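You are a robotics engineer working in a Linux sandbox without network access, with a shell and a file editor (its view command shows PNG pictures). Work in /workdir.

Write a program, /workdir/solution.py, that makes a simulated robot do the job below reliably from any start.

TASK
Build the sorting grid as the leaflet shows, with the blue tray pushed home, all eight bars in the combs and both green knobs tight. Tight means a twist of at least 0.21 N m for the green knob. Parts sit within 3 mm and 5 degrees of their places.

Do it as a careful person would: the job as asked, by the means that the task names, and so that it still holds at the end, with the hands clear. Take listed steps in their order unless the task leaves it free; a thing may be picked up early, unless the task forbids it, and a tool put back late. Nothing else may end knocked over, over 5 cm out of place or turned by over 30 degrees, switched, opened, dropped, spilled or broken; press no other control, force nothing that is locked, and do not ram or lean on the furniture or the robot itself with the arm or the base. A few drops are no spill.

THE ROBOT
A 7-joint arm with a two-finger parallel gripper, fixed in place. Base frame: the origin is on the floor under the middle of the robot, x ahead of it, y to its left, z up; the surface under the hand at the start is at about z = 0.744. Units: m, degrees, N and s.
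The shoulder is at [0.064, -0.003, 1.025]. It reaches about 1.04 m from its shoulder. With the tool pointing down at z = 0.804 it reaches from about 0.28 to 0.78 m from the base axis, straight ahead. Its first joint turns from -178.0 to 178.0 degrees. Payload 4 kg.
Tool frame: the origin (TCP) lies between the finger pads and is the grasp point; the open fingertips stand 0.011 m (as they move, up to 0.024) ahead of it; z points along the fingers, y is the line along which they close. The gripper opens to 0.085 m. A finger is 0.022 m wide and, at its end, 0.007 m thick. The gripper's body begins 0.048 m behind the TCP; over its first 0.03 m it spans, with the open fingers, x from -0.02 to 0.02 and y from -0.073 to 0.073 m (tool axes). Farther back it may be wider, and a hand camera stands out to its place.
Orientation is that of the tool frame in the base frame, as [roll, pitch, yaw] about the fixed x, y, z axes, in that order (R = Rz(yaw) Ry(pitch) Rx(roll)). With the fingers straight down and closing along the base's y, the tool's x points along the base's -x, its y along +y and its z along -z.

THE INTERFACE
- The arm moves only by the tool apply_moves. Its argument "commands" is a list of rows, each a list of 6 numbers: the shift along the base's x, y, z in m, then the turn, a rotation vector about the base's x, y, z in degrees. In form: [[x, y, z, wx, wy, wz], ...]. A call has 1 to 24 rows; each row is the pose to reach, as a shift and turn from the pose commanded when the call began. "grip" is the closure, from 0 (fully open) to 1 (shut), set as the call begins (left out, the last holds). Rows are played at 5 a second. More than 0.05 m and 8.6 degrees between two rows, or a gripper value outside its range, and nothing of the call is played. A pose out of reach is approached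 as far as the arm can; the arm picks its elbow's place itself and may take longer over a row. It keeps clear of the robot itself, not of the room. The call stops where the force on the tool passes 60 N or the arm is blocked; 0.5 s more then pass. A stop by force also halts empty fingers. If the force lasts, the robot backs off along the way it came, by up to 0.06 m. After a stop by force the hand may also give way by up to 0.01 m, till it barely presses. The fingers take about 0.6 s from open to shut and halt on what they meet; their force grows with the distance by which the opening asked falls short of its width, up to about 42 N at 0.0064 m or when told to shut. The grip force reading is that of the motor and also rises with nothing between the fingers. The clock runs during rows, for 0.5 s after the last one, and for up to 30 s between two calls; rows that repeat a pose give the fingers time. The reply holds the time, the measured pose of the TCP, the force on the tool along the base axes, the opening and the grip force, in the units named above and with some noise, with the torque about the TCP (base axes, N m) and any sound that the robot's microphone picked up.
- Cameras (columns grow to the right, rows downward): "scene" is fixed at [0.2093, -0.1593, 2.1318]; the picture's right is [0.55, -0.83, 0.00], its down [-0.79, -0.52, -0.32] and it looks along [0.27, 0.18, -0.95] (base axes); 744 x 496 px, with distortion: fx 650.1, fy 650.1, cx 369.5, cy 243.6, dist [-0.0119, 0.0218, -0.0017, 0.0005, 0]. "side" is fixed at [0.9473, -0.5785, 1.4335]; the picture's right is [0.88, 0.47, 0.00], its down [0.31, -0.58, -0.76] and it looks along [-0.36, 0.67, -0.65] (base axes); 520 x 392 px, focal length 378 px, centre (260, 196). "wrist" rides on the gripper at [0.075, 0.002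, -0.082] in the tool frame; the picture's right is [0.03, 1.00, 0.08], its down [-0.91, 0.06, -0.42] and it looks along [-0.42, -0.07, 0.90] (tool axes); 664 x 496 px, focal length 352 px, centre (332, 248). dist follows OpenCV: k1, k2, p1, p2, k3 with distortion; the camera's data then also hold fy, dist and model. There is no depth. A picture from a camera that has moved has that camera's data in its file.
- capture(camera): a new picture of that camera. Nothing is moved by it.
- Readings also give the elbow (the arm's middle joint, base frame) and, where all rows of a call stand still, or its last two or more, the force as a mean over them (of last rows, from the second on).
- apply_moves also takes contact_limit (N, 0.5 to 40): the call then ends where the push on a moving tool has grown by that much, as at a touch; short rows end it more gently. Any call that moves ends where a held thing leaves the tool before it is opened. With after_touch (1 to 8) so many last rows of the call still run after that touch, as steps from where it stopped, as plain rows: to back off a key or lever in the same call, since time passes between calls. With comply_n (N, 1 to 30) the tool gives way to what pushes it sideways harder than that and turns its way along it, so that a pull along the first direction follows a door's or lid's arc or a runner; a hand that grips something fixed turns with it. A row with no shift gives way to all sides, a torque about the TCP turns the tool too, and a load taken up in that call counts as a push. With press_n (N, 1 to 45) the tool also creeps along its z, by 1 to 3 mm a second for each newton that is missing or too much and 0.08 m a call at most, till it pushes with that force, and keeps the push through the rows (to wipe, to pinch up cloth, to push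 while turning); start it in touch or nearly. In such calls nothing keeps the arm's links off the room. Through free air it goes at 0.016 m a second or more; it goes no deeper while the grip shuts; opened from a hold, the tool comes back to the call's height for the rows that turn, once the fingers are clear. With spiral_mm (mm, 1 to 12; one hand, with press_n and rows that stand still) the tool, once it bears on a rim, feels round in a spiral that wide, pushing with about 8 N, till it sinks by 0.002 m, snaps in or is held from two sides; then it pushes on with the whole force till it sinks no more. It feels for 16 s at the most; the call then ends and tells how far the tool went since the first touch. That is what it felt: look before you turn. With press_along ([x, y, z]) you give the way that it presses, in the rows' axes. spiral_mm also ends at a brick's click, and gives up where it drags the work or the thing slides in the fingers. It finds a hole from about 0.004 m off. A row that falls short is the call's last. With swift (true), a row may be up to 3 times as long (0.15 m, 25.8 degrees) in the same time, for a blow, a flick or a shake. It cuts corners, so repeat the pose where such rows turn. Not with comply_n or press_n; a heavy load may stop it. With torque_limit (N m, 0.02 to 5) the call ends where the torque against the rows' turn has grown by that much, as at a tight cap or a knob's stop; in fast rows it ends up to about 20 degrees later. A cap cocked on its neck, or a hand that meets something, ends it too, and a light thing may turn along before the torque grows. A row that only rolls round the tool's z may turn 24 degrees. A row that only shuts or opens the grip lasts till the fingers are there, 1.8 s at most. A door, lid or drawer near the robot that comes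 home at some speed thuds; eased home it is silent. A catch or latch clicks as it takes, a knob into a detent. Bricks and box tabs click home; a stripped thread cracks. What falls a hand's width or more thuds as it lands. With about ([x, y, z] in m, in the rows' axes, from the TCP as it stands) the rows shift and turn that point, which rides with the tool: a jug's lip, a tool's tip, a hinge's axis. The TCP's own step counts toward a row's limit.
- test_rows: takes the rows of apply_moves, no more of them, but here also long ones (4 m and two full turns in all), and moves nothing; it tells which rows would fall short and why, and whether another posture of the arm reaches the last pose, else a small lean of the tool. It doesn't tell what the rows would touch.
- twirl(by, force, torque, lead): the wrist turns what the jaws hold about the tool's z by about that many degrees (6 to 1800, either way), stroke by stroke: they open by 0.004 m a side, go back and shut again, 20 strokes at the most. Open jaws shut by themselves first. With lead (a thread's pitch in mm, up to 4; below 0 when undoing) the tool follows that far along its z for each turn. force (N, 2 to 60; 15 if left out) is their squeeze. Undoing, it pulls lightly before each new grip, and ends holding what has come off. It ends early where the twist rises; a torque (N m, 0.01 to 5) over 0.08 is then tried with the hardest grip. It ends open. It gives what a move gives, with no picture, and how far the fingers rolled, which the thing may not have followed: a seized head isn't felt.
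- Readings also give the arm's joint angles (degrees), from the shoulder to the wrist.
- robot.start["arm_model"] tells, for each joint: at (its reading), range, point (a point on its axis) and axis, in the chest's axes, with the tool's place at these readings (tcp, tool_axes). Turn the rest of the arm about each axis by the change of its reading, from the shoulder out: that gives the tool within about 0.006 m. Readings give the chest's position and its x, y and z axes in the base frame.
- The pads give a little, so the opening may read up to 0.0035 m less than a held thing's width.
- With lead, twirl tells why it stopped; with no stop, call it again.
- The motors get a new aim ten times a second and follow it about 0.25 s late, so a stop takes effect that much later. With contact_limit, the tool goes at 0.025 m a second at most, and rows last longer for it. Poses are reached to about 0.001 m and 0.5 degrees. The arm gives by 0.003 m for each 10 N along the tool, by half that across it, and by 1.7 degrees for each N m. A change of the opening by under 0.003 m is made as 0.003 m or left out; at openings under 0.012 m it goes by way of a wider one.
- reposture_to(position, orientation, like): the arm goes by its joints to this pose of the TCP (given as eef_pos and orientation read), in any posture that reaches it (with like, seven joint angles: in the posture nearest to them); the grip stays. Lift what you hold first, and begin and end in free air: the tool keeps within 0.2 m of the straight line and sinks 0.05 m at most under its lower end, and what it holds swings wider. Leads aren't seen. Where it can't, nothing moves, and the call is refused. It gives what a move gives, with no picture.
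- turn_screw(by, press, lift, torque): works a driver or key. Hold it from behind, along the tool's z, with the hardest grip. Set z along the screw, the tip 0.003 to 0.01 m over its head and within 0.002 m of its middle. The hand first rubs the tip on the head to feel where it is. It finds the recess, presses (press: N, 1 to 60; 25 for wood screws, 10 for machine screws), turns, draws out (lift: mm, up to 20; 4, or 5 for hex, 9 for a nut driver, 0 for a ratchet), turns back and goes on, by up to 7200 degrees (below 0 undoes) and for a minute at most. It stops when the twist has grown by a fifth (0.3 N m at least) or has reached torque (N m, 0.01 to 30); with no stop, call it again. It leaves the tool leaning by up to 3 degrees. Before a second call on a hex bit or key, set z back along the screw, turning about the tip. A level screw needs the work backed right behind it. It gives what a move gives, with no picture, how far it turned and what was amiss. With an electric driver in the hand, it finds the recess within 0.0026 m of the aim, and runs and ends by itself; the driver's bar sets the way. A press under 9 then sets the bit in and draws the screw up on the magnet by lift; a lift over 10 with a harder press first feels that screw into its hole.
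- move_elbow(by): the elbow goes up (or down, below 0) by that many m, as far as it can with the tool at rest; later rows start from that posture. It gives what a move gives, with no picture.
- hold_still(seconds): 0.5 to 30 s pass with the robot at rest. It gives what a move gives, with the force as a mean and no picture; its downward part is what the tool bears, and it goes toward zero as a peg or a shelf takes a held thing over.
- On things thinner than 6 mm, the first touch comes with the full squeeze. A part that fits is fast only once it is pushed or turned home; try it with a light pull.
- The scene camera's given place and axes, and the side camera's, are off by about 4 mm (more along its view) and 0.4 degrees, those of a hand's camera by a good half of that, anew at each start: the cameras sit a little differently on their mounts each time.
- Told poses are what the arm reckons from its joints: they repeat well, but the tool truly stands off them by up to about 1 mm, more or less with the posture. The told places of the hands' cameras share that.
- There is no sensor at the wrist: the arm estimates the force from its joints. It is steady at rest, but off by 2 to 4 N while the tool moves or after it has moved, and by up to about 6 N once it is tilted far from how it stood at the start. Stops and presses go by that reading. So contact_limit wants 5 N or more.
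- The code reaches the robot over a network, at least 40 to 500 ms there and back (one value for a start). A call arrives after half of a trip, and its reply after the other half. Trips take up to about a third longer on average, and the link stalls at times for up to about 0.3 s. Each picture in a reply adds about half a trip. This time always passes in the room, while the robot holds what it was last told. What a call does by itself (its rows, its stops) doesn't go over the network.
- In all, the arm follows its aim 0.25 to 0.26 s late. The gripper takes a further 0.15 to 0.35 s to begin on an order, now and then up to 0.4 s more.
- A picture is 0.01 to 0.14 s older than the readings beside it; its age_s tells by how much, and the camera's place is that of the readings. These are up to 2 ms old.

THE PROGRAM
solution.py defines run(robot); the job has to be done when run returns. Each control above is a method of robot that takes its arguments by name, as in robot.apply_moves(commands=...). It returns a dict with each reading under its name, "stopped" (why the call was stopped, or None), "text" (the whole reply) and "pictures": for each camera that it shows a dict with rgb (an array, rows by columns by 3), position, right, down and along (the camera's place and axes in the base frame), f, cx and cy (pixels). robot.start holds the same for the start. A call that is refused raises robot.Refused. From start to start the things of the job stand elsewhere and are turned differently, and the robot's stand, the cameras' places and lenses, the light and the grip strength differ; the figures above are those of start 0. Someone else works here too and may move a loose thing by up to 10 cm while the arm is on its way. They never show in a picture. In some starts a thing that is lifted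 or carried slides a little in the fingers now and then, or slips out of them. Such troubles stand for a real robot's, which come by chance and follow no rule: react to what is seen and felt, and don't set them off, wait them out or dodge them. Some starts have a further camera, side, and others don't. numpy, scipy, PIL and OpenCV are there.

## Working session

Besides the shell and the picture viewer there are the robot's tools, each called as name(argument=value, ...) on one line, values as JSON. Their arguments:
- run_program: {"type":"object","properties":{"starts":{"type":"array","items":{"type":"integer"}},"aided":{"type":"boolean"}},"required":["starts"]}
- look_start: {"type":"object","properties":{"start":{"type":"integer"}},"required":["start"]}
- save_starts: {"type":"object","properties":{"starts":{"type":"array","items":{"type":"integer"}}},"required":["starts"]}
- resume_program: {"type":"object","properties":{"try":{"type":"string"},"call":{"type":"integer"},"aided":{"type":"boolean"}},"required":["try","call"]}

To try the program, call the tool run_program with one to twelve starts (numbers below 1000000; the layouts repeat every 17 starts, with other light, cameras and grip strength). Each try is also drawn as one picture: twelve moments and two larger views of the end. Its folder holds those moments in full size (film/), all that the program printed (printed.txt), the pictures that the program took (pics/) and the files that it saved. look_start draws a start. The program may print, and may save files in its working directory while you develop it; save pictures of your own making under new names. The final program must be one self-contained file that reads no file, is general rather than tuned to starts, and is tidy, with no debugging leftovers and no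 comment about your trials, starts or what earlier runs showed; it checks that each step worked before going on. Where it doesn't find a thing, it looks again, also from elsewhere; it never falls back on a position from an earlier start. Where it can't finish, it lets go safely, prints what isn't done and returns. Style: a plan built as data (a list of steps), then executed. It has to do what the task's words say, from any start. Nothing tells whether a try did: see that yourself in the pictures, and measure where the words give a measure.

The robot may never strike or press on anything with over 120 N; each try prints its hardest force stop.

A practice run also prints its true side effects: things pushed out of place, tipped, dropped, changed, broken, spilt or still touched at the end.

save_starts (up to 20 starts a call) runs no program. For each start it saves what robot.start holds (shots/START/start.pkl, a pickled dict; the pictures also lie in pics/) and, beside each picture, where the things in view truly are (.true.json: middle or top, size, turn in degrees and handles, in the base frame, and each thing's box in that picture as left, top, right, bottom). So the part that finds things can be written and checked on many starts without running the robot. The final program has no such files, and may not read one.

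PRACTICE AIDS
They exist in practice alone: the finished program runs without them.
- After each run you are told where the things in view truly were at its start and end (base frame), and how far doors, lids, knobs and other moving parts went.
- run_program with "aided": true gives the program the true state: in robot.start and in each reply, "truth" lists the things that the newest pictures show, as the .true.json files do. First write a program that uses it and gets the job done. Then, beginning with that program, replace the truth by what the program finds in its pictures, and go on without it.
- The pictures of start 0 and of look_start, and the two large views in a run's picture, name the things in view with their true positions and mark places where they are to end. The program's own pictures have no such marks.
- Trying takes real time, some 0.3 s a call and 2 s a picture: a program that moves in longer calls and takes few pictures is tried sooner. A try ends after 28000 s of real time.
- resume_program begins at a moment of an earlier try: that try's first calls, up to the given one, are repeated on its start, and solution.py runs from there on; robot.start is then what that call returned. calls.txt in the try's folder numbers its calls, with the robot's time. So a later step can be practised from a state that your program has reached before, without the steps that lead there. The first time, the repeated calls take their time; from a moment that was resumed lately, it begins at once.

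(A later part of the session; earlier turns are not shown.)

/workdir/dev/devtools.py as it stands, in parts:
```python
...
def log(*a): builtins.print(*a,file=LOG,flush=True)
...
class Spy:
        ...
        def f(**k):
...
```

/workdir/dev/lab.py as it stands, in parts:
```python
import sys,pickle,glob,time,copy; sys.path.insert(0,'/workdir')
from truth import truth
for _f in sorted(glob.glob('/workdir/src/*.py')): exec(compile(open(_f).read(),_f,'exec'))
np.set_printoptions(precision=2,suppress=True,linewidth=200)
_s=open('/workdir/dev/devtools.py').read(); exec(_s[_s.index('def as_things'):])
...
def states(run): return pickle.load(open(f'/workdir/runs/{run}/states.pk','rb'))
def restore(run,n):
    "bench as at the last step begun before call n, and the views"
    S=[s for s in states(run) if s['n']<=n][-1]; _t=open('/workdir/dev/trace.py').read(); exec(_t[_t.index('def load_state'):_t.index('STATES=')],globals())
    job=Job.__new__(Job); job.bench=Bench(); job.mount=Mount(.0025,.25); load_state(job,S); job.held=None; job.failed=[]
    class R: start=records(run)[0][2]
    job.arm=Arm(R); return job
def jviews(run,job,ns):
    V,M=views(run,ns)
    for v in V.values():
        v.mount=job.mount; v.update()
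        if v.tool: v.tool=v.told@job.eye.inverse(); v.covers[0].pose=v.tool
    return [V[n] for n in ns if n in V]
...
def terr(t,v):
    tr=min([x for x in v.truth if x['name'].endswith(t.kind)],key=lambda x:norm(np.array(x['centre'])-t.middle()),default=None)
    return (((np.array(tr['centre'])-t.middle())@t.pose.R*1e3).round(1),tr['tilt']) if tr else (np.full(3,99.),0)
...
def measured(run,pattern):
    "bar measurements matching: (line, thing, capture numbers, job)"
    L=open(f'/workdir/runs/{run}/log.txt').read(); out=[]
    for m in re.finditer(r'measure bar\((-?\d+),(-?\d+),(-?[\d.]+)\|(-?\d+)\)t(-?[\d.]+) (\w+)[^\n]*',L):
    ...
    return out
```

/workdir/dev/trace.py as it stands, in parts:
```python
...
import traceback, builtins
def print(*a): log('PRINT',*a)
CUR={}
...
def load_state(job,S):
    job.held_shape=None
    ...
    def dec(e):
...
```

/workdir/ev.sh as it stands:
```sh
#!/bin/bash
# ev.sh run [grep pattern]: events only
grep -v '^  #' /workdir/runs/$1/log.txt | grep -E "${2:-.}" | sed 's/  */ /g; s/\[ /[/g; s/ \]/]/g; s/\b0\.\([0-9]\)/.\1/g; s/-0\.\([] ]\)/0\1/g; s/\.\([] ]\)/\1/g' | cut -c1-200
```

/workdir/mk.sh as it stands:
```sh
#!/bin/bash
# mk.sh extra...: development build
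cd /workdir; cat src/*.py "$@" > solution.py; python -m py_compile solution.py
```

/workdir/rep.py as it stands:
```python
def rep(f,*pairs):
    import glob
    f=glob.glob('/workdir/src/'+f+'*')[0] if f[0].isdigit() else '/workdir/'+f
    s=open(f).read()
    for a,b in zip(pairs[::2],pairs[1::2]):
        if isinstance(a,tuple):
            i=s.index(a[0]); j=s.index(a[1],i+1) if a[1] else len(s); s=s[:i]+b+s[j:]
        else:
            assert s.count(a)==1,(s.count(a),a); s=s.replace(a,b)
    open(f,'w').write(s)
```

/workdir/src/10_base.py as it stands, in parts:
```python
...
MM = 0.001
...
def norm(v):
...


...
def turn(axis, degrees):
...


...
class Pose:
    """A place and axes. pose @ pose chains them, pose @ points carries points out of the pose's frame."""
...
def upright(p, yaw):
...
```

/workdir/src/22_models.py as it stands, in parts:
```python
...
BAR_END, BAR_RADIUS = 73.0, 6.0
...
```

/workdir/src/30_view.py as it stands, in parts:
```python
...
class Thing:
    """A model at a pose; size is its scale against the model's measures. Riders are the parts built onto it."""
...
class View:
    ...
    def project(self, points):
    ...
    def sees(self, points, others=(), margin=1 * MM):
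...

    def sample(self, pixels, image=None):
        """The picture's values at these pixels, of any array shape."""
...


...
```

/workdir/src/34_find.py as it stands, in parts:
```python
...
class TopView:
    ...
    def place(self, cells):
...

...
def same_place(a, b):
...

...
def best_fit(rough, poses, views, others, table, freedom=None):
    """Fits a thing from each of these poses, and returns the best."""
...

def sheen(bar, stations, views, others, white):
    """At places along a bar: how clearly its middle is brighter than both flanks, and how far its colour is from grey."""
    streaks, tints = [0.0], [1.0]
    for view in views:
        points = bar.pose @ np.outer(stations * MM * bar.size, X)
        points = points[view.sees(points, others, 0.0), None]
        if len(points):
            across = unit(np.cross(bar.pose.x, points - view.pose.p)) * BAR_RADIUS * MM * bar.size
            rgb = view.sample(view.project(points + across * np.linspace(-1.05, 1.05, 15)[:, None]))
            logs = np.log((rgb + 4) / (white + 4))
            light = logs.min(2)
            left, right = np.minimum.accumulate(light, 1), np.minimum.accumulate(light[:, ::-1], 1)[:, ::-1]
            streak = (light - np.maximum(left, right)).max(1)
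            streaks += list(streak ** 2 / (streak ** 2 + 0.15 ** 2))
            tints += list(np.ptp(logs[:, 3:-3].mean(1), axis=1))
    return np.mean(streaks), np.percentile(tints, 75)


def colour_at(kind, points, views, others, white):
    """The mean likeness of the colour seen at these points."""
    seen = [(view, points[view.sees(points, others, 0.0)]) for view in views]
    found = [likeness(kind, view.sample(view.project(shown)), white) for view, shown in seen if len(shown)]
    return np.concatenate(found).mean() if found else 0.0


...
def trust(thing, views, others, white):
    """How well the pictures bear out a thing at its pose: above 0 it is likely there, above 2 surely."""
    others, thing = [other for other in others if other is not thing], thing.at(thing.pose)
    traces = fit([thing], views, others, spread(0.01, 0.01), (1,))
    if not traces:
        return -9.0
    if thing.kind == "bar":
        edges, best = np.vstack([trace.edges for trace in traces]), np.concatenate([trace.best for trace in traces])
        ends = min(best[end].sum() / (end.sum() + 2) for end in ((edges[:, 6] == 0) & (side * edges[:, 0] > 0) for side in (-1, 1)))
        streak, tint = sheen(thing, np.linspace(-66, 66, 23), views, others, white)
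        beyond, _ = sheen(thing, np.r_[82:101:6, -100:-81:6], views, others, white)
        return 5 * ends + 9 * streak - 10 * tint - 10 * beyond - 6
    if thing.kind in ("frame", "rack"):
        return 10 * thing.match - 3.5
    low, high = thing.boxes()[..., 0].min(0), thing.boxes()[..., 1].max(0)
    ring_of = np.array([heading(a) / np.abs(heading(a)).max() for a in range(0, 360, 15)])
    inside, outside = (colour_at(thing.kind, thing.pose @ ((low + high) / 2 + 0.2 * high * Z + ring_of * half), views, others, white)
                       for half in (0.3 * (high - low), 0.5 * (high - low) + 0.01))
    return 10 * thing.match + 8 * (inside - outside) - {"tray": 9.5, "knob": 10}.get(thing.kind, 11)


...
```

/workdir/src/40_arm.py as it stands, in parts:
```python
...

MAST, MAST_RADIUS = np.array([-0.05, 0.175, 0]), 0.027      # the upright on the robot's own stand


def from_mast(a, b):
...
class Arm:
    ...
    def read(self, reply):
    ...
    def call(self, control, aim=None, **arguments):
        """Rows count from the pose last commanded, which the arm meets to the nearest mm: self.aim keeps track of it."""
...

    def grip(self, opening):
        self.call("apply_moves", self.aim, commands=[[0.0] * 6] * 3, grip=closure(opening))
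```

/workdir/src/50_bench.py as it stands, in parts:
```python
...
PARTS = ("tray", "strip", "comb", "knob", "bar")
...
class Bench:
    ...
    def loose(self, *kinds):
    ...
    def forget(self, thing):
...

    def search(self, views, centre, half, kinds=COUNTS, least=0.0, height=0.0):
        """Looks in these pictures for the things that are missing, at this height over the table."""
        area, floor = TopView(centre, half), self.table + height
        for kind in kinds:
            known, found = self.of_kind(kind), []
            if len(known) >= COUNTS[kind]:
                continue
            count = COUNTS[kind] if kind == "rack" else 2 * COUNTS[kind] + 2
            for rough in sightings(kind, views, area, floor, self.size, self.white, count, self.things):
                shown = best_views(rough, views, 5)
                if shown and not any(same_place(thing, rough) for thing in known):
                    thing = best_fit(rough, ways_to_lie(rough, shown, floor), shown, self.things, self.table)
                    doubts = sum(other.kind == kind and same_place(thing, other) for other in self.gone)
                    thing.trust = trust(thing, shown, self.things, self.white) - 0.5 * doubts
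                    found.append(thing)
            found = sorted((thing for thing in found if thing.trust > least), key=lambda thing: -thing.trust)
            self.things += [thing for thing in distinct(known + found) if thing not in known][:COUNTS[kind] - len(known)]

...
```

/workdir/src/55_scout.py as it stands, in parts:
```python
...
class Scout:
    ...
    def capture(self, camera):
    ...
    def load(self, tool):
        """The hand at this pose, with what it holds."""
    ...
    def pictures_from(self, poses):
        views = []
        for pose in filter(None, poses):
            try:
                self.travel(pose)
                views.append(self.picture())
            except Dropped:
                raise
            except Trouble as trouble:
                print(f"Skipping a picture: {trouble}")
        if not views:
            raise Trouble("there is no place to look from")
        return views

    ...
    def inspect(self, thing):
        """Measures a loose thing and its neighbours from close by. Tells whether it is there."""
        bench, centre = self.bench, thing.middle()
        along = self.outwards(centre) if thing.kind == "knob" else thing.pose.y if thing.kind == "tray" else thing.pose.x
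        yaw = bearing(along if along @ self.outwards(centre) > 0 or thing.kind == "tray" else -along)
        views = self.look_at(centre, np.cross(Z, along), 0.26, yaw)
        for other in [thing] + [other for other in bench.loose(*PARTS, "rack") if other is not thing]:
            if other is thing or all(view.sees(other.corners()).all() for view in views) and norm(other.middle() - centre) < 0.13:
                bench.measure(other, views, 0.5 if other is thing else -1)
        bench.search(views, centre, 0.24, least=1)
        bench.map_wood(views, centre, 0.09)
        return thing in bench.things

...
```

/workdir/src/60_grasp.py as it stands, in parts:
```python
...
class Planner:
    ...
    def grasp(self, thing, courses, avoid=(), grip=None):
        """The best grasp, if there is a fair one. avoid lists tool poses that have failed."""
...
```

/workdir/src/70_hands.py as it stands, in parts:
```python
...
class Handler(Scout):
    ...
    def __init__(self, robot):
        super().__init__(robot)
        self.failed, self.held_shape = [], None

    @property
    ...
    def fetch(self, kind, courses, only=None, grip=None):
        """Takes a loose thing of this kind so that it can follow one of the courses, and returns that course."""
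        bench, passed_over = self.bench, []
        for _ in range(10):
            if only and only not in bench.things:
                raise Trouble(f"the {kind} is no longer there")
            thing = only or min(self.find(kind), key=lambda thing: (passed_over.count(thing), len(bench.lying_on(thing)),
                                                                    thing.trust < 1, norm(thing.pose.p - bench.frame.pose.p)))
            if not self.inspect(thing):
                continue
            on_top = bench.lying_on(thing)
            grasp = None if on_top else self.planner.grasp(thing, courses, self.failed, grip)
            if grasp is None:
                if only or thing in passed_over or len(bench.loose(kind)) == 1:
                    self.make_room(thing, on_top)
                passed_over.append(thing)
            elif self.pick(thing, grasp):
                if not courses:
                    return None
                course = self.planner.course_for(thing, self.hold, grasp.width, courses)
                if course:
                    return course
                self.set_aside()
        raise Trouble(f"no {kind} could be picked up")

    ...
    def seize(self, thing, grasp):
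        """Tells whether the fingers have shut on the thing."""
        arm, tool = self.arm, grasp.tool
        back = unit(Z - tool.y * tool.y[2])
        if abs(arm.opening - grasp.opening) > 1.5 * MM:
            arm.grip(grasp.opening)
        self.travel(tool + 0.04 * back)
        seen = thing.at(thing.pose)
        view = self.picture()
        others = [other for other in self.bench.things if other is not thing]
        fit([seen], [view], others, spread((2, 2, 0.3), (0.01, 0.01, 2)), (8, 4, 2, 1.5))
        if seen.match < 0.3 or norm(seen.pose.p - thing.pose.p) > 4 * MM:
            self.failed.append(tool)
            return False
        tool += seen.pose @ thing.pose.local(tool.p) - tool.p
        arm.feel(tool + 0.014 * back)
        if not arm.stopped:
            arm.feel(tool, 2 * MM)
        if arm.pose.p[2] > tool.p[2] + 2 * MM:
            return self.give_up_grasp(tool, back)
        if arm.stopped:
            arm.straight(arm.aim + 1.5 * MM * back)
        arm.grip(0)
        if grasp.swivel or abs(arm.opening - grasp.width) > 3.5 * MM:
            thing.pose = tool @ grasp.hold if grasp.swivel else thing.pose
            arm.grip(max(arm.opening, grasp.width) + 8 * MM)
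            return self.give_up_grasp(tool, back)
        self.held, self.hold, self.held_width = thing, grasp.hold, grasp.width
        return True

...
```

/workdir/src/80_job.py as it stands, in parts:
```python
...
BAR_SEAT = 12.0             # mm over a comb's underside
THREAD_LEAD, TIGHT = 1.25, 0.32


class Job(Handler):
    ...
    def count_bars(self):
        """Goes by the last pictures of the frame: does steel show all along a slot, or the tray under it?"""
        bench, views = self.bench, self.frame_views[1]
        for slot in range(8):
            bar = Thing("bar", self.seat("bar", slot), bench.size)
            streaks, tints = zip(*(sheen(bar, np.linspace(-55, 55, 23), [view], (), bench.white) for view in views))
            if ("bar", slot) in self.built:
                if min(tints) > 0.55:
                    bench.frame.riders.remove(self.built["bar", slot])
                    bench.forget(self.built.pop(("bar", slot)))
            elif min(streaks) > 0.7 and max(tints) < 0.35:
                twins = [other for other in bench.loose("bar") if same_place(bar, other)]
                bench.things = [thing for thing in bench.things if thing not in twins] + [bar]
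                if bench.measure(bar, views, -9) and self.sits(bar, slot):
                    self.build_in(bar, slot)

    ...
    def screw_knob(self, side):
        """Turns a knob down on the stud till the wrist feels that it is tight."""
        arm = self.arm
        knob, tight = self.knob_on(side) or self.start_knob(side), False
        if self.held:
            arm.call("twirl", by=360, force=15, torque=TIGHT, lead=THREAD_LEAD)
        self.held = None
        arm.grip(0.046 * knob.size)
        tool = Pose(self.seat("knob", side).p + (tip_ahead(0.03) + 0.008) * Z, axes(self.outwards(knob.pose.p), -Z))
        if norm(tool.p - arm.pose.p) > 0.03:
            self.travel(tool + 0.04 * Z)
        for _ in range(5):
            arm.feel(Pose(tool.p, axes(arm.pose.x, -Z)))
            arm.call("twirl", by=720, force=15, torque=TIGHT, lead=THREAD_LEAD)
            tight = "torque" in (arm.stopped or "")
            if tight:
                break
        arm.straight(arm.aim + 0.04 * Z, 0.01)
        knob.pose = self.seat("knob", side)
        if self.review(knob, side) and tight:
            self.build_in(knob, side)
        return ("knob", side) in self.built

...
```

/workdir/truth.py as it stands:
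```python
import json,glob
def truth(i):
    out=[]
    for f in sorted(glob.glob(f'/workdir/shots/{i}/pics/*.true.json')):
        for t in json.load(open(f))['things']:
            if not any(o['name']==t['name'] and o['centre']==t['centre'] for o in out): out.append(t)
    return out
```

```bash
cd /workdir; ls /tmp/bd_* | wc -l; mkdir -p bd; cp /tmp/bd_* bd/; cat > dev/barlab.py <<'E'
import pickle,glob,numpy as np,cv2
from scipy import ndimage
np.set_printoptions(precision=2,suppress=True,linewidth=200)
D=sum((pickle.load(open(f,'rb')) for f in sorted(glob.glob('/workdir/bd/*.pk'))),[])
ST=np.arange(-105,106,3.); AC=np.linspace(-2,2,33)
lab=np.array([d['label'] for d in D]); tr=np.array([d['trust'] for d in D]); close=np.array([d['close'] for d in D])
def pic(d,t=''):
    ims=[]
    for s,seen,dist,_ in (d['strips']*2)[:2]:
        im=(np.exp(s.astype(np.float32))*150).clip(0,255).astype(np.uint8)[:,:,::-1].transpose(1,0,2).copy(); im[:2,~seen]=(0,0,255)
        ims.append(cv2.resize(im,(142,33)))
    return np.pad(np.hstack([cv2.putText(np.zeros((33,40,3),np.uint8),t,(0,20),0,.4,(255,255,255),1),*ims]),((0,2),(0,0),(0,0)))
def sheet(cols,score,name='a'):
    n=min(map(len,cols)); cv2.imwrite(f'/workdir/v/{name}.png',np.hstack([np.vstack([pic(D[i],'%.1f'%score[i]) for i in c[:n]]) for c in cols]))
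def worst(score,m,n=18):
    P=np.where(m&(lab==1))[0]; N=np.where(m&(lab==0))[0]; return P[np.argsort(score[P])][:n],N[np.argsort(-score[N])][:n]
E
cat > /tmp/f.py <<'E'
exec(open('/workdir/dev/barlab.py').read())
for c in (0,1):
    for l in (0,1,2): m=(close==c)&(lab==l); print(c,l,m.sum(),np.percentile(tr[m],[0,1,5,50,95,99,100]))
sheet([*worst(tr,close,20),worst(tr,~close,20)[1]],tr)
E
python /tmp/f.py
```

```text
29
0 0 494 [-17.54 -16.95 -16.21  -6.2   -0.13   1.28   3.05]
0 1 231 [1.1  2.42 2.92 4.32 5.2  5.34 5.68]
0 2 23 [-16.88 -16.74 -16.21  -8.98  -0.96  -0.52  -0.51]
1 0 956 [-18.41 -17.04 -16.2   -8.11  -1.36   1.07   2.58]
1 1 325 [-2.07 -1.09  0.77  3.04  4.75  5.05  5.25]
1 2 150 [-21.55 -16.16 -15.29  -5.32   2.94   3.91   4.46]
```

View /workdir/v/a.png

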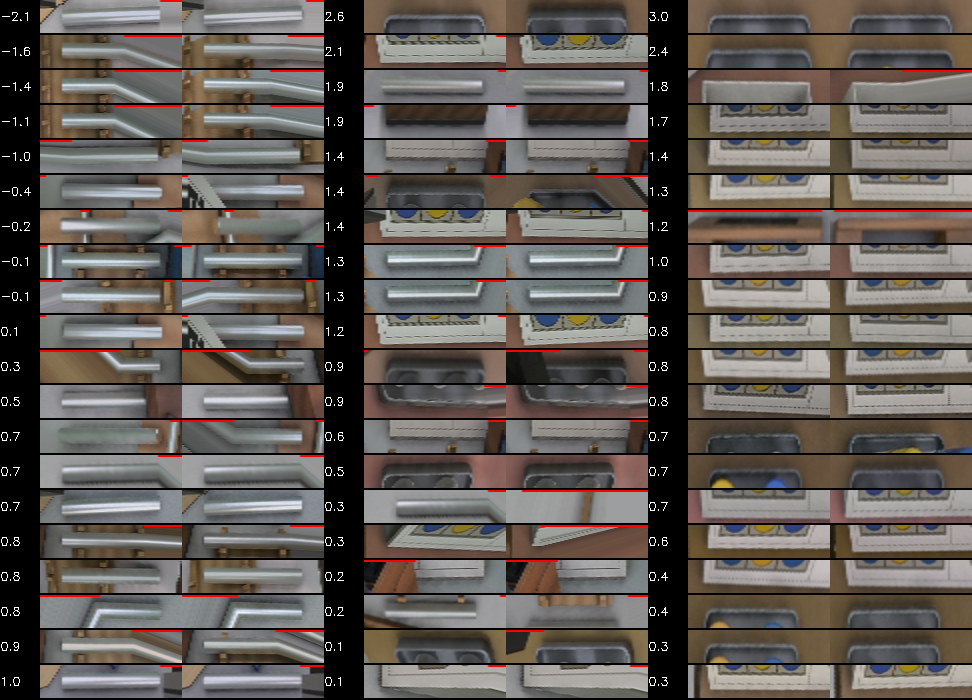

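```bash
cd /workdir && cat >> dev/barlab.py <<'E'
def logit(X,y,w=None,lam=.02):
    X=np.c_[X,np.ones(len(X))]; b=np.zeros(X.shape[1]); w=np.ones(len(y)) if w is None else w; R=np.diag(np.r_[X[:,:-1].var(0),0]*lam*10+1e-6)
    for _ in range(60):
        p=1/(1+np.exp(-(X@b).clip(-30,30))); b+=.7*np.linalg.solve((X.T*(w*p*(1-p)+1e-6))@X+R,X.T@(w*(y-p))-R@b)
    s=X@b; return b,s,np.sum(w*np.log1p(np.exp(-s*(2*y-1))))
E
cat > /tmp/f.py <<'E'
exec(open('/workdir/dev/barlab.py').read())
unit=lambda a:a/(np.linalg.norm(a,axis=-1,keepdims=True)+1e-6)
cen=lambda a:a-a.mean(-1,keepdims=True)
A=np.abs(AC)<=1; a=AC[A]
T=unit(cen(np.array([np.exp(-.5*((a-c)/s)**2) for c in np.arange(-.5,.51,.125) for s in (.3,.45)])))
def feats(d):
    F={k:[] for k in('streak','tint','tintw','round','peak','flank','unif','beyond','beyond2','rough','rv')}
    for s,seen,dist,up in d['strips']:
        s=s.astype(np.float32)[:,A]; m=seen&(np.abs(ST)<=66)
        if m.sum()<3: continue
        L=s.min(2); l,r=np.minimum.accumulate(L,1),np.minimum.accumulate(L[:,::-1],1)[:,::-1]; k=(L-np.maximum(l,r)).max(1); ks=k**2/(k**2+.15**2)
        P=np.median(L[m],0); R=(unit(cen(L))@T.T).max(1)
        F['streak']+=list(ks[m]); F['flank']+=list(k[m].clip(0,.8)); F['tint']+=list(np.ptp(s[m][:,4:-4].mean(1),axis=1)); F['tintw']+=list(np.ptp(s[m][:,1:-1],axis=2).mean(1))
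        F['round']+=list(R[m]); F['rv'].append(np.median(R[m])); F['peak']+=list(L[m].max(1)); F['unif']+=list(unit(cen(L[m]))@unit(cen(P)))
        F['rough']+=list(np.abs(np.diff(L[m][:,2:-2],2,axis=1)).mean(1)/(np.ptp(L[m],axis=1)+.05))
        b=seen&(np.abs(ST)>=81)&(np.abs(ST)<=100); F['beyond']+=list(ks[b]); F['beyond2']+=list(((cen(L[b])@cen(P))/np.maximum((cen(L[b])**2).sum(1),cen(P)@cen(P)+1e-6)).clip(0,1))
    g=lambda k,f=np.mean,z=0:f(F[k]) if F[k] else z
    e=[(s+.35)/(n+2) for s,n in d['ends']]
    return dict(ends=min(e),ends2=np.mean(e),streak=g('streak'),tint=g('tint',lambda x:np.percentile(x,75),1),tintw=g('tintw',lambda x:np.percentile(x,75),1),round=g('round',np.median),round25=g('round',lambda x:np.percentile(x,25)),
      lround=-np.log(1.02-g('round',np.median)),lround30=-np.log(1.02-g('round',lambda x:np.percentile(x,30))),peak=min(g('peak',np.median,-2),.1),flank=g('flank',np.median),unif=g('unif'),beyond=g('beyond'),beyond2=g('beyond2'),rough=g('rough',np.median,.2),n=min(len(F['round']),90)/90)
FF=[feats(d) for d in D]; K=list(FF[0]); X=np.array([[f[k] for k in K] for f in FF])
pickle.dump((K,X),open('/tmp/X.pk','wb'))
m=(lab<2)&(X[:,K.index('n')]>.8); y=(lab==1)*1.; use=[]
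print('old',logit(tr[m,None],y[m])[2])
for _ in range(6):
    l,k=min((logit(X[m][:,use+[k]],y[m])[2],k) for k in range(len(K)) if k not in use); use.append(k); b=logit(X[m][:,use],y[m])[0]; print(K[k],round(l,1),b)
s=np.c_[X[:,use],np.ones(len(X))]@b
sheet([*worst(s,m,12)],s)
E
python /tmp/f.py
```

```text
old 70.01067428825729
streak 137.5 [ 25.21 -20.74]
lround 40.2 [ 17.85   6.29 -26.93]
ends2 16.9 [ 15.73   5.86  16.61 -30.98]
peak 12.1 [ 12.89   5.81  14.62   7.   -27.55]
beyond 10.5 [ 12.5    5.3   13.25   7.97  -6.07 -24.87]
round 9.6 [ 12.23   2.46  14.26   8.16  -6.6   17.44 -34.53]
```

View /workdir/v/a.png

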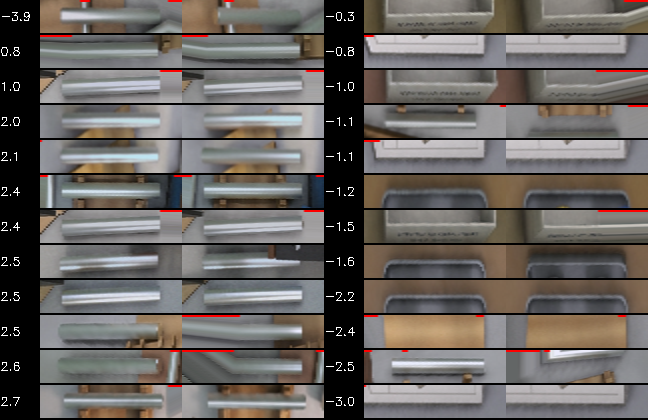

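```bash
cd /workdir && cat > /tmp/g.py <<'E'
exec(open('/workdir/dev/barlab.py').read())
K,X=pickle.load(open('/tmp/X.pk','rb')); n=X[:,K.index('n')]; m=(lab<2)&(n>.8); y=(lab==1)*1.
for use in (['streak','lround','ends2','peak','tint','beyond2'],['streak','lround','ends2','peak','tint','beyond'],['streak','round','ends2','peak','tint','beyond']):
  U=[K.index(k) for k in use]
  for lam in (.02,.2):
    b,_,l=logit(X[m][:,U],y[m],lam=lam); s=np.c_[X[:,U],np.ones(len(X))]@b
    print(use[1],use[-1],lam,round(l,1),b,np.sort(s[m&(lab==1)])[[0,1,2,5,20,250]],np.sort(-s[m&(lab==0)])[[0,1,2,5,20]])
for k in ['streak','lround','ends2','peak','tint','beyond','beyond2']: print(k,np.percentile(X[m&(lab==1)&close,K.index(k)],[0,1,5,50,95,100]),np.percentile(X[m&(lab==1)&~close,K.index(k)],[0,1,5,50,95,100]))
g=lambda k:X[:,K.index(k)]
s=7*g('streak')+2.8*g('lround')+7*g('ends2')+3*g('peak')-3*g('tint')-3.5*g('beyond')-13
for c in (0,1):
  for l in (0,1,2):
    for full in (1,0): q=(close==c)&(lab==l)&((n>.8)==full); q.any() and print(c,l,full,q.sum(),np.percentile(s[q],[0,1,5,50,95,99,100]))
sheet([worst(s,n<=.8,8)[1],np.where(lab==2)[0][np.argsort(-s[lab==2])][:48:6]],s)
E
python /tmp/g.py
```

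```text
lround beyond2 0.02 11.5 [ 11.04   5.74  13.93   7.68  -2.71  -4.56 -24.85] [-4.9   1.09  1.37  1.67  3.77  8.81] [0.47 0.51 0.87 1.38 3.26]
lround beyond2 0.2 20.8 [  6.62   3.58   8.33   5.04  -2.99  -4.7  -14.79] [-3.15  0.47  0.85  1.17  2.37  5.65] [0.14 0.21 0.21 0.98 2.06]
lround beyond 0.02 10.5 [ 12.38   5.31  13.4    7.78  -0.96  -6.03 -24.79] [-4.21  0.81  0.86  1.97  3.83  8.69] [0.6  0.84 0.86 1.18 3.33]
lround beyond 0.2 20.1 [  7.35   3.34   8.5    4.88  -2.44  -4.96 -14.94] [-2.38  0.22  0.24  1.26  2.57  5.63] [0.25 0.35 0.39 0.78 2.02]
round beyond 0.02 9.7 [ 11.97  28.62  13.99   8.24  -0.71  -7.4  -38.9 ] [-3.48  0.61  1.08  2.47  3.98  7.68] [0.02 0.7  0.88 1.19 3.79]
round beyond 0.2 19.6 [  7.45  17.36   9.07   5.23  -2.42  -5.82 -23.45] [-1.85  0.27  0.61  1.7   2.79  5.17] [-0.2   0.28  0.32  0.46  2.1 ]
streak [0.55 0.71 0.88 0.95 0.97 0.98] [0.57 0.73 0.83 0.95 0.97 0.98]
lround [1.41 1.76 1.92 2.55 3.04 3.27] [1.97 2.02 2.18 2.73 3.22 3.44]
ends2 [0.2  0.29 0.33 0.48 0.65 0.73] [0.38 0.45 0.49 0.61 0.7  0.77]
peak [-0.13  0.02  0.1   0.1   0.1   0.1 ] [-0.    0.06  0.1   0.1   0.1   0.1 ]
tint [0.02 0.02 0.02 0.05 0.1  0.12] [0.02 0.02 0.02 0.05 0.1  0.17]
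beyond [0.   0.   0.   0.02 0.2  0.39] [0.   0.   0.   0.01 0.16 0.29]
beyond2 [0.   0.   0.   0.02 0.11 0.28] [0.   0.   0.01 0.02 0.07 0.16]
0 0 1 338 [-14.26 -13.54 -11.86  -6.92  -2.25  -0.65   0.11]
0 0 0 156 [-20.95 -20.8  -19.97 -18.25  -2.92  -1.61  -1.09]
0 1 1 231 [2.96 3.26 3.69 5.53 6.83 7.08 7.33]
0 2 1 10 [-6.49 -6.44 -6.23 -3.84  3.14  3.47  3.55]
0 2 0 13 [-20.09 -20.04 -19.84  -9.89  -4.    -3.34  -3.17]
1 0 1 403 [-11.54 -10.93  -9.67  -6.53  -2.84  -0.54  -0.09]
1 0 0 553 [-21.34 -21.07 -20.24  -7.19  -1.12   1.35   3.45]
1 1 1 274 [-1.97  0.9   1.79  4.17  5.92  6.25  6.49]
1 1 0 51 [0.95 1.02 1.32 3.92 5.39 6.29 7.13]
1 2 1 92 [-10.06  -7.79  -6.88  -2.8    3.57   5.1    7.23]
1 2 0 58 [-20.93 -20.57 -20.15  -1.06   4.32   6.     6.44]
```

View /workdir/v/a.png

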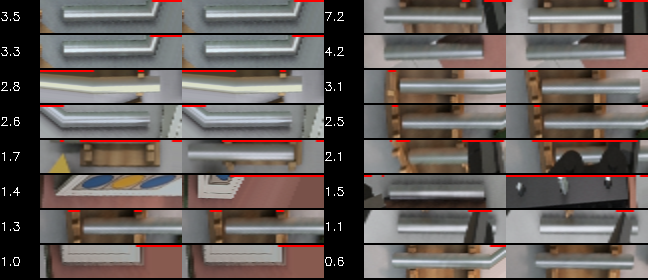

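```bash
cd /workdir && python - <<'E'
from rep import rep
rep('34',("def sheen(","def colour_at"),
'''def standardised(profiles):
    return unit(profiles - profiles.mean(-1, keepdims=True) + 1e-9)


ACROSS = np.linspace(-1, 1, 17)         # in bar radii
SHADINGS = standardised(np.array([np.exp(-0.5 * ((ACROSS - top) / width) ** 2) for top in ACROSS[4:-4] for width in (0.3, 0.45)]))
# How a bar looks: how clearly its middle is brighter than both flanks, how far its colour is from grey, how like a
# cylinder's its shading is, how bright it gets against the table, and in how many pictures it shows.
Sheen = collections.namedtuple("Sheen", "streak tint roundness light shown")


def sheen(bar, stations, views, others, white):
    """The look of a bar at these places along it."""
    logs = []
    for view in views:
        points = bar.pose @ np.outer(stations * MM * bar.size, X)
        points = points[view.sees(points, others, 0.0), None]
        if len(points):
            across = unit(np.cross(bar.pose.x, points - view.pose.p)) * BAR_RADIUS * MM * bar.size
            logs.append(np.log((view.sample(view.project(points + across * ACROSS[:, None])) + 4) / (white + 4)))
    if not logs:
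        return Sheen(0, 1, 0, 0, 0)
    logs = np.vstack(logs)
    light = logs.min(2)
    left, right = np.minimum.accumulate(light, 1), np.minimum.accumulate(light[:, ::-1], 1)[:, ::-1]
    streak = (light - np.maximum(left, right)).max(1)
    return Sheen((streak ** 2 / (streak ** 2 + 0.15 ** 2)).sum() / (len(logs) + 1), np.percentile(np.ptp(logs[:, 4:-4].mean(1), axis=1), 75),
                 -np.log(1.02 - np.median((standardised(light) @ SHADINGS.T).max(1))), np.median(light.max(1)), len(logs) / len(stations))


''',
("        ends = min(best[end]",'    if thing.kind in ("frame", "rack"):\n        return 10'),
'''        ends = [(best[end].sum() + 0.35) / (end.sum() + 2) for end in ((edges[:, 6] == 0) & (side * edges[:, 0] > 0) for side in (-1, 1))]
        along, beyond = (sheen(thing, places, views, others, white) for places in (np.linspace(-66, 66, 23), np.r_[80:100:6, -98:-79:6]))
        return (5 * min(ends) + 2 * max(ends) + 7 * along.streak + 2.8 * along.roundness + 3 * min(along.light, 0.1)
                + 1.5 * min(along.shown, 1.8) - 3 * along.tint - 4.5 * beyond.streak - 15.3)
''')
rep('80','''            streaks, tints = zip(*(sheen(bar, np.linspace(-55, 55, 23), [view], (), bench.white) for view in views))''',
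'''            streaks, tints, *_ = zip(*(sheen(bar, np.linspace(-55, 55, 23), [view], (), bench.white) for view in views))''')
E
cat > /tmp/e.py <<'E'
exec(open('/workdir/dev/lab.py').read())
res={}
for run in sys.argv[1:]:
    ms=measured(run,'.')[:45]; S=states(run); job=restore(run,ms[0][1][0]); N=sorted(set(sum((ns for m,ns in ms),[]))); V=dict(zip(N,jviews(run,job,N)))
    for m,ns in ms:
        load_state(job,[s for s in S if s['n']<=ns[0]][-1]); b=job.bench; vs=[V[n] for n in ns]
        x,y,z,a,t0=map(float,m.groups()[:5]); t=Thing('bar',upright(np.array([x*MM,y*MM,b.table+z*MM]),a),b.size)
        oth=[o for o in b.things if not(o.kind=='bar' and same_place(o,t))]
        t=best_fit(t,[t.pose@Pose(R=turn(Y,p)) for p in(0,4,-4)],vs,oth,b.table); e=norm(terr(t,vs[0])[0]); e=min(e,norm(terr(t,vs[1])[0]))
        res.setdefault('false' if e>30 else 'off' if e>6 else 'slot' if z>45 else 'real',[]).append((round(float(trust(t,vs,oth,b.white)),1),t0,run[-2:],ns[0]))
for k,v in res.items():
    v.sort(); print(k,len(v),v[:4] if k in('real','slot') else v[-4:],np.median([a[0] for a in v]))
E
export OMP_NUM_THREADS=1; (python /tmp/e.py 021_start{69,72,73,74,82} > /tmp/o1 & python /tmp/e.py 021_start{75,78,81,83} > /tmp/o2; wait; cat /tmp/o1 /tmp/o2)
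```

```text
real 53 [(0.7, -0.0, '82', 768), (0.9, -0.3, '82', 355), (0.9, 0.1, '82', 510), (1.0, -0.6, '82', 781)] 3.7
slot 78 [(1.2, 1.8, '72', 407), (1.2, 1.8, '72', 407), (1.8, 1.3, '72', 351), (1.8, 1.3, '72', 351)] 4.6
off 1 [(-0.8, -0.3, '69', 281)] -0.8
false 15 [(-1.4, 1.0, '82', 592), (-1.3, 0.6, '82', 571), (-1.0, 1.2, '82', 604), (-0.8, 1.7, '82', 625)] -2.3
real 56 [(-7.3, -9.5, '78', 418), (0.6, -2.1, '83', 330), (0.7, 1.6, '78', 442), (0.7, 2.5, '78', 290)] 3.0
slot 63 [(1.0, 1.9, '81', 381), (1.0, 1.9, '81', 381), (1.0, 2.8, '81', 385), (1.5, 2.9, '81', 413)] 3.3
false 10 [(-3.9, -5.8, '81', 354), (-3.8, -0.5, '83', 385), (-3.6, -1.0, '83', 374), (-3.5, -1.5, '83', 363)] -5.2
off 4 [(-8.3, -10.0, '78', 466), (-8.2, -8.0, '78', 389), (0.1, -2.9, '78', 449), (1.5, -1.6, '75', 456)] -4.05
```

```bash
cd /workdir && grep -h ' twirl ' runs/021_*/log.txt | sed 's/.*\] //' | cut -c1-150 | sed 's/[0-9][0-9]*\.*[0-9]* degrees/N deg/g; s/{.*//' | sort | uniq -c; grep -h '# text' runs/021_start73/log.txt | tail -2 | cut -c1-400; ./ev.sh 021_start78 | awk '/===== lay in bar 8/{f=1} /clamp/{exit} f' | cut -c1-110 | grep -v '^sight\|^gauge\|^frame' | head -40
```

```text
     36  
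     16 the twist at the wrist rose to the torque asked for 
  # text  [-0.23, -0.02, -0.13]
  # text  [-0.21, -0.18, -0.16]
===== lay in bar 8 #550 t1031/963
measure bar(704,101,5.7|39)t2.9 ok [.3 .2 0 0 0 -.4] err[.4 1.2 .9]
grasp NONE bar(704,101,5.7|39)t2.9 cpu11.3
grasp bar cost 8.2 open 26 tips [47 0 -3] pitch 0 roll -4 r .69 cpu3.2
grasp NONE bar(674,76,5.7|39)t2.9 cpu12.4
grasp bar cost 13.6 open 19 tips [-62 0 -3] pitch 7 roll 0 r .59 cpu9.3
grasp bar cost 8.5 open 19 tips [-62 0 -4] pitch 0 roll 0 r .57 cpu4.3
SHOVE bar(704,101,5.7|39)t2.9 [36.35 29.8 0] cpu30.5
push [36.3 29.8 0] gone [36.8 29.5 0]
measure bar(735,126,6.4|39)t2.4 ok [-.4 .9 .7 0 -.5 .1] err[.4 .4 .2] tilt9
grasp bar cost 7.1 open 26 tips [47 0 -4] pitch 0 roll -4 r .69 cpu3.7
let go bar [.3 -59.2 69.8]
measure bar(561,134,62.6|-50)t1.8 ok [-2.6 -.6 -.7 0 .4 -.2] err[.4 .8 0] tilt9
review bar ok [-2.6 -.6 -.7 0 .4 -.2]
measure bar(561,134,62.6|-50)t1.8 ok [-2.6 -.6 -.7 0 .4 -.2] err[.4 .8 0] tilt9
BUILT bar 0
```

```bash
cd /workdir && grep ' twirl ' runs/021_start73/log.txt | cut -c1-20,75-330 | tail -3; cat > solution.py <<'E'
import numpy as np
def run(robot):
    def knob():
        o=robot.capture(camera='wrist'); t=o['truth']; t=t['things'] if isinstance(t,dict) else t
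        p=np.array(robot.start['eef_pos']); k=[x for x in t if 'knob' in x['name']]
        k=min(k,key=lambda x:np.linalg.norm(x['centre']-p)) if k else None
        return k and (k['yaw'],k['centre'][2])
    def mom(n=6): return round(float(np.mean([robot.hold_still(seconds=.5)['moment'][2] for _ in range(n)])),3)
    print('open',[robot.hold_still(seconds=.5)['moment'][2] for _ in range(6)],knob())
    robot.apply_moves(commands=[[0]*6]*3,grip=1); print('shut',mom(),knob())
    for i in range(9):
        o=robot.apply_moves(commands=[[0,0,0,0,0,-1.0 if i<4 else -3]]*3); print(o['orientation'][2],mom(),knob())
    robot.apply_moves(commands=[[0]*6]*3,grip=.5); print('open',mom())
    for t in (.32,.45,.6,.8,1.1,1.5):
        o=robot.twirl(by=360,force=15,torque=t,lead=1.25); print(t,o['stopped'],[(a,b) for a,b in o.items() if 'sound' in a or 'roll' in a or 'heard' in a],knob())
E
grep ' twirl ' runs/021_start73/log.txt | tail -1 | cut -c1-12; grep -n twirl runs/021_start73/calls.txt | tail -1 | cut -c1-100
```

```text
  # 499 twirl  {'by'9/1168 [528.9  -5.2 864.5] F [ 0.8  0.3 -0.6] w47.5 [  29   40   48   98  -34   58 -142]  {'fingers rolled': 360.0, 'strokes': 3}
  # 502 twirl  {'by'2/1283 [528.6  -5.  856.2] F [1.4 0.3 0.4] w47.1 [  30   41   49   99  -36   57 -142]  {'fingers rolled': 720.0, 'strokes': 5}
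  # 504 twirl  {'by'5/1366 [528.5  -5.4 857.9] F [ 1.2  0.6 -0.5] w47.5 [  24   37   38   99  -28   54 -112] the twist at the wrist rose to the torque asked for {'fingers rolled': 361.0, 'strokes': 4}
  # 504 twir
504:504 1194.7 s twirl
```

resume_program(try="021_start73", call=504, aided=true)

```text
start 73: the program ran to its end; ended at 1442 s after 106 calls; force stops 0; side effects: the hand isn't clear of sg knob1; picture: runs/022_start73/film.png
truly, at the start (base frame, m): brown grid frame middle [0.52, -0.097, 0.79], turned -96.0 degrees; blue catch tray middle [0.337, -0.117, 0.765], turned 3.0 degrees; black comb middle [0.271, 0.183, 0.763], turned -174.0 degrees; yellow clamp strip middle [0.367, 0.151, 0.766], turned 9.0 degrees; grid bar middle [0.474, -0.314, 0.769], turned 95.0 degrees; grid bar middle [0.517, -0.31, 0.769], turned -85.0 degrees; grid bar middle [0.531, 0.252, 0.752], turned 11.0 degrees; grid bar middle [0.633, 0.165, 0.757], turned -169.0 degrees; black comb middle [0.294, -0.307, 0.763], turned -165.0 degrees; yellow clamp strip middle [0.379, -0.342, 0.766], turned 22.0 degrees; grid bar middle [0.547, -0.446, 0.752], turned 13.0 degrees; grid bar middle [0.503, 0.145, 0.769], turned 91.0 degrees; grid bar middle [0.371, -0.46, 0.759], turned 150.0 degrees; grid bar middle [0.656, -0.263, 0.752], turned 89.0 degrees; green knob middle [0.338, 0.023, 0.757], turned -177.0 degrees; green knob middle [0.301, -0.543, 0.757], turned 81.0 degrees
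truly, at the end (base frame, m): brown grid frame middle [0.52, -0.097, 0.79], turned -96.0 degrees; blue catch tray middle [0.502, -0.095, 0.773], turned -96.0 degrees; black comb middle [0.528, -0.014, 0.806], turned 84.0 degrees; yellow clamp strip middle [0.528, -0.014, 0.821], turned 84.0 degrees; grid bar middle [0.546, -0.099, 0.809], turned 84.0 degrees; grid bar middle [0.565, -0.102, 0.809], turned -96.0 degrees; grid bar middle [0.475, -0.092, 0.809], turned -96.0 degrees; grid bar middle [0.51, -0.096, 0.809], turned 84.0 degrees; black comb middle [0.511, -0.18, 0.806], turned -96.0 degrees; yellow clamp strip middle [0.511, -0.18, 0.821], turned -96.0 degrees; grid bar middle [0.493, -0.094, 0.809], turned -96.0 degrees; grid bar middle [0.529, -0.097, 0.809], turned -96.0 degrees; grid bar middle [0.456, -0.09, 0.809], turned 84.0 degrees; grid bar middle [0.583, -0.104, 0.809], turned 84.0 degrees; green knob middle [0.51, -0.189, 0.838], turned 120.0 degrees; green knob middle [0.529, -0.006, 0.838], turned 105.0 degrees
open [-0.14, -0.15, -0.14, -0.14, -0.14, -0.15] (125.0, 0.838)
shut 0.047 (125.0, 0.838)
-139.0 0.042 (124.0, 0.838)
-139.9 -0.052 (124.0, 0.838)
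-140.9 -0.122 (123.0, 0.838)
-142.1 -0.132 (123.0, 0.838)
-144.8 -0.158 (120.0, 0.838)
-148.0 -0.028 (119.0, 0.838)
-150.7 -0.107 (118.0, 0.838)
-154.2 -0.213 (118.0, 0.838)
-156.9 -0.265 (118.0, 0.838)
open -0.187
0.32 the twist at the wrist rose to the torque asked for [('fingers rolled', 1.0)] (126.0, 0.838)
0.45 the twist at the wrist rose to the torque asked for [('fingers rolled', 7.0)] (117.0, 0.838)
0.6 the twist at the wrist rose to the torque asked for [('fingers rolled', 10.0)] (108.0, 0.838)
0.8 the twist at the wrist rose to the torque asked for [('fingers rolled', 66.0)] (106.0, 0.838)
1.1 it turns too hard, or the strokes slip, at about 0.93 N m [('fingers rolled', 130.0)] (105.0, 0.838)
1.5 it turns too hard, or the strokes slip, at about 1.03 N m [('fingers rolled', 182.0)] (105.0, 0.838)
```

```bash
cd /workdir && python - <<'E'
import glob,re
for f in sorted(glob.glob('runs/*/log.txt')):
    L=open(f).read().split('\n')
    for i,l in enumerate(L):
        if 'slipped out' in l and 'frame' not in l:
            j=max(k for k in range(i) if "'grip': 1.0" in L[k]); calls=[x for x in L[j:i] if ' apply ' in x]
            g=lambda x:(int(re.search(r' t(\d+)/',x).group(1)),[float(v) for v in re.search(r'/\d+ \[([^\]]*)\]',x).group(1).split()],float(re.search(r' w([\d.]+)',x).group(1)))
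            a=g(calls[0]); c=next((x for x in calls if 'held thing' in x or g(x)[2]<.5*a[2]),calls[-1]); b=g(c)
            print(f[5:-8],l.split()[-6],'dt',b[0]-a[0],'d',[round(q-p) for p,q in zip(a[1],b[1])])
E
head -20 src/10_base.py
```

```text
016_start3 knob dt 9 d [-74, 69, 108]
017_start0 strip dt 1 d [0, 0, 12]
017_start4 comb dt 5 d [22, 11, 109]
017_start6 tray dt 5 d [-1, 3, 114]
017_start6 tray dt 3 d [0, 0, 50]
018_start11 comb dt 3 d [0, 0, 50]
018_start11 comb dt 3 d [0, 0, 51]
018_start16 strip dt 3 d [0, 0, 57]
018_start9 bar dt 4 d [-2, -2, 57]
018_start9 bar dt 6 d [-56, 13, 117]
018_start9 bar dt 1 d [0, 0, 12]
018_start9 strip dt 6 d [171, 8, 101]
021_start69 bar dt 2 d [0, 0, 12]
021_start69 strip dt 5 d [0, 2, 99]
021_start78 bar dt 6 d [-125, 198, 123]
021_start78 strip dt 5 d [4, 20, 100]
021_start82 comb dt 3 d [0, 1, 50]
"""Builds the sorting grid: frame, tray, two combs, eight bars, two clamp strips, two knobs.

The parts are found by colour and outline and then measured by fitting models of their edges to
several pictures. Each part is measured again in the hand, and once more after it is put in place.
"""
import collections
import copy
import functools
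import itertools

import cv2
import numpy as np
from scipy import ndimage
from scipy.spatial import cKDTree
from scipy.spatial.transform import Rotation

MM = 0.001
X, Y, Z = np.eye(3)
TABLE_ABOUT = 0.74          # first guess only: the pictures tell the table's height
FULL_OPENING, SHUT = 0.085, 0.003
```

```bash
cd /workdir && python - <<'E'
from rep import rep
rep('10','import itertools\n','import itertools\nimport re\n')
rep('34',"- 15.3)","- 14.8)")
rep('50','''                    doubts = sum(other.kind == kind and same_place(thing, other) for other in self.gone)
                    thing.trust = trust(thing, shown, self.things, self.white) - 0.5 * doubts
''','''                    thing.trust = trust(thing, shown, self.things, self.white) - 0.5 * self.doubts(thing)
''','''    def search(''','''    def doubts(self, thing):
        """How often such a thing was not borne out at this place."""
        return sum(other.kind == thing.kind and same_place(thing, other) for other in self.gone)

    def search(''')
rep('55','''        for other in [thing] + [other for other in bench.loose(*PARTS, "rack")''','''        least = -2 if thing.trust > 2 and bench.doubts(thing) else 0.5      # it showed clearly from elsewhere once more
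        for other in [thing] + [other for other in bench.loose(*PARTS, "rack")''',"0.5 if other is thing else -1","least if other is thing else -1")
rep('70','''        self.failed, self.held_shape = [], None
''','''        self.failed, self.passed_over, self.held_shape = [], [], None
''',"bench, passed_over = self.bench, []","bench, passed_over = self.bench, self.passed_over",
'''            thing.pose = tool @ grasp.hold if grasp.swivel else thing.pose
''','''            thing.pose = tool @ grasp.hold if grasp.swivel else thing.pose
            if arm.opening < 0.4 * grasp.width and thing.trust < 1.5:
                self.bench.forget(thing)
''')
rep('40','''    def grip(self''','''    def twirl(self, degrees):
        """Screws down what is between the fingers, and returns the twist that stopped it, if any."""
        self.call("twirl", by=degrees, force=15, torque=FIRM_TWIST, lead=THREAD_LEAD)
        slipped_at = re.search(r"([\\d.]+) N m", self.stopped or "")
        return float(slipped_at[1]) if slipped_at else FIRM_TWIST * ("torque" in (self.stopped or ""))

    def grip(self''',"      # the upright on the robot's own stand\n","      # the upright on the robot's own stand\nTHREAD_LEAD, FIRM_TWIST = 1.25, 0.5     # mm and N m: well over the 0.21 N m asked for, as the wrist only estimates it\n")
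rep('80',"THREAD_LEAD, TIGHT = 1.25, 0.32\n","",'''            arm.call("twirl", by=360, force=15, torque=TIGHT, lead=THREAD_LEAD)''',"            arm.twirl(360)",
'''            arm.call("twirl", by=720, force=15, torque=TIGHT, lead=THREAD_LEAD)
            tight = "torque" in (arm.stopped or "")
''','''            tight = arm.twirl(720) > 0.75 * FIRM_TWIST
''',"    except Trouble as trouble:\n        print(f\"Trouble: {trouble}\")","    except (Trouble, ArithmeticError, LookupError, TypeError, ValueError, cv2.error) as trouble:\n        print(f\"Trouble: {trouble}\")")
rep('dev/trace.py',"def print(*a): log('PRINT',*a)","import sys\ndef print(*a):\n    log('PRINT',*a)\n    if sys.exc_info()[0] and not issubclass(sys.exc_info()[0],Trouble): log('CRASH',traceback.format_exc())")
E
./mk.sh dev/devtools.py dev/trace.py
```

```text
(no output)
```

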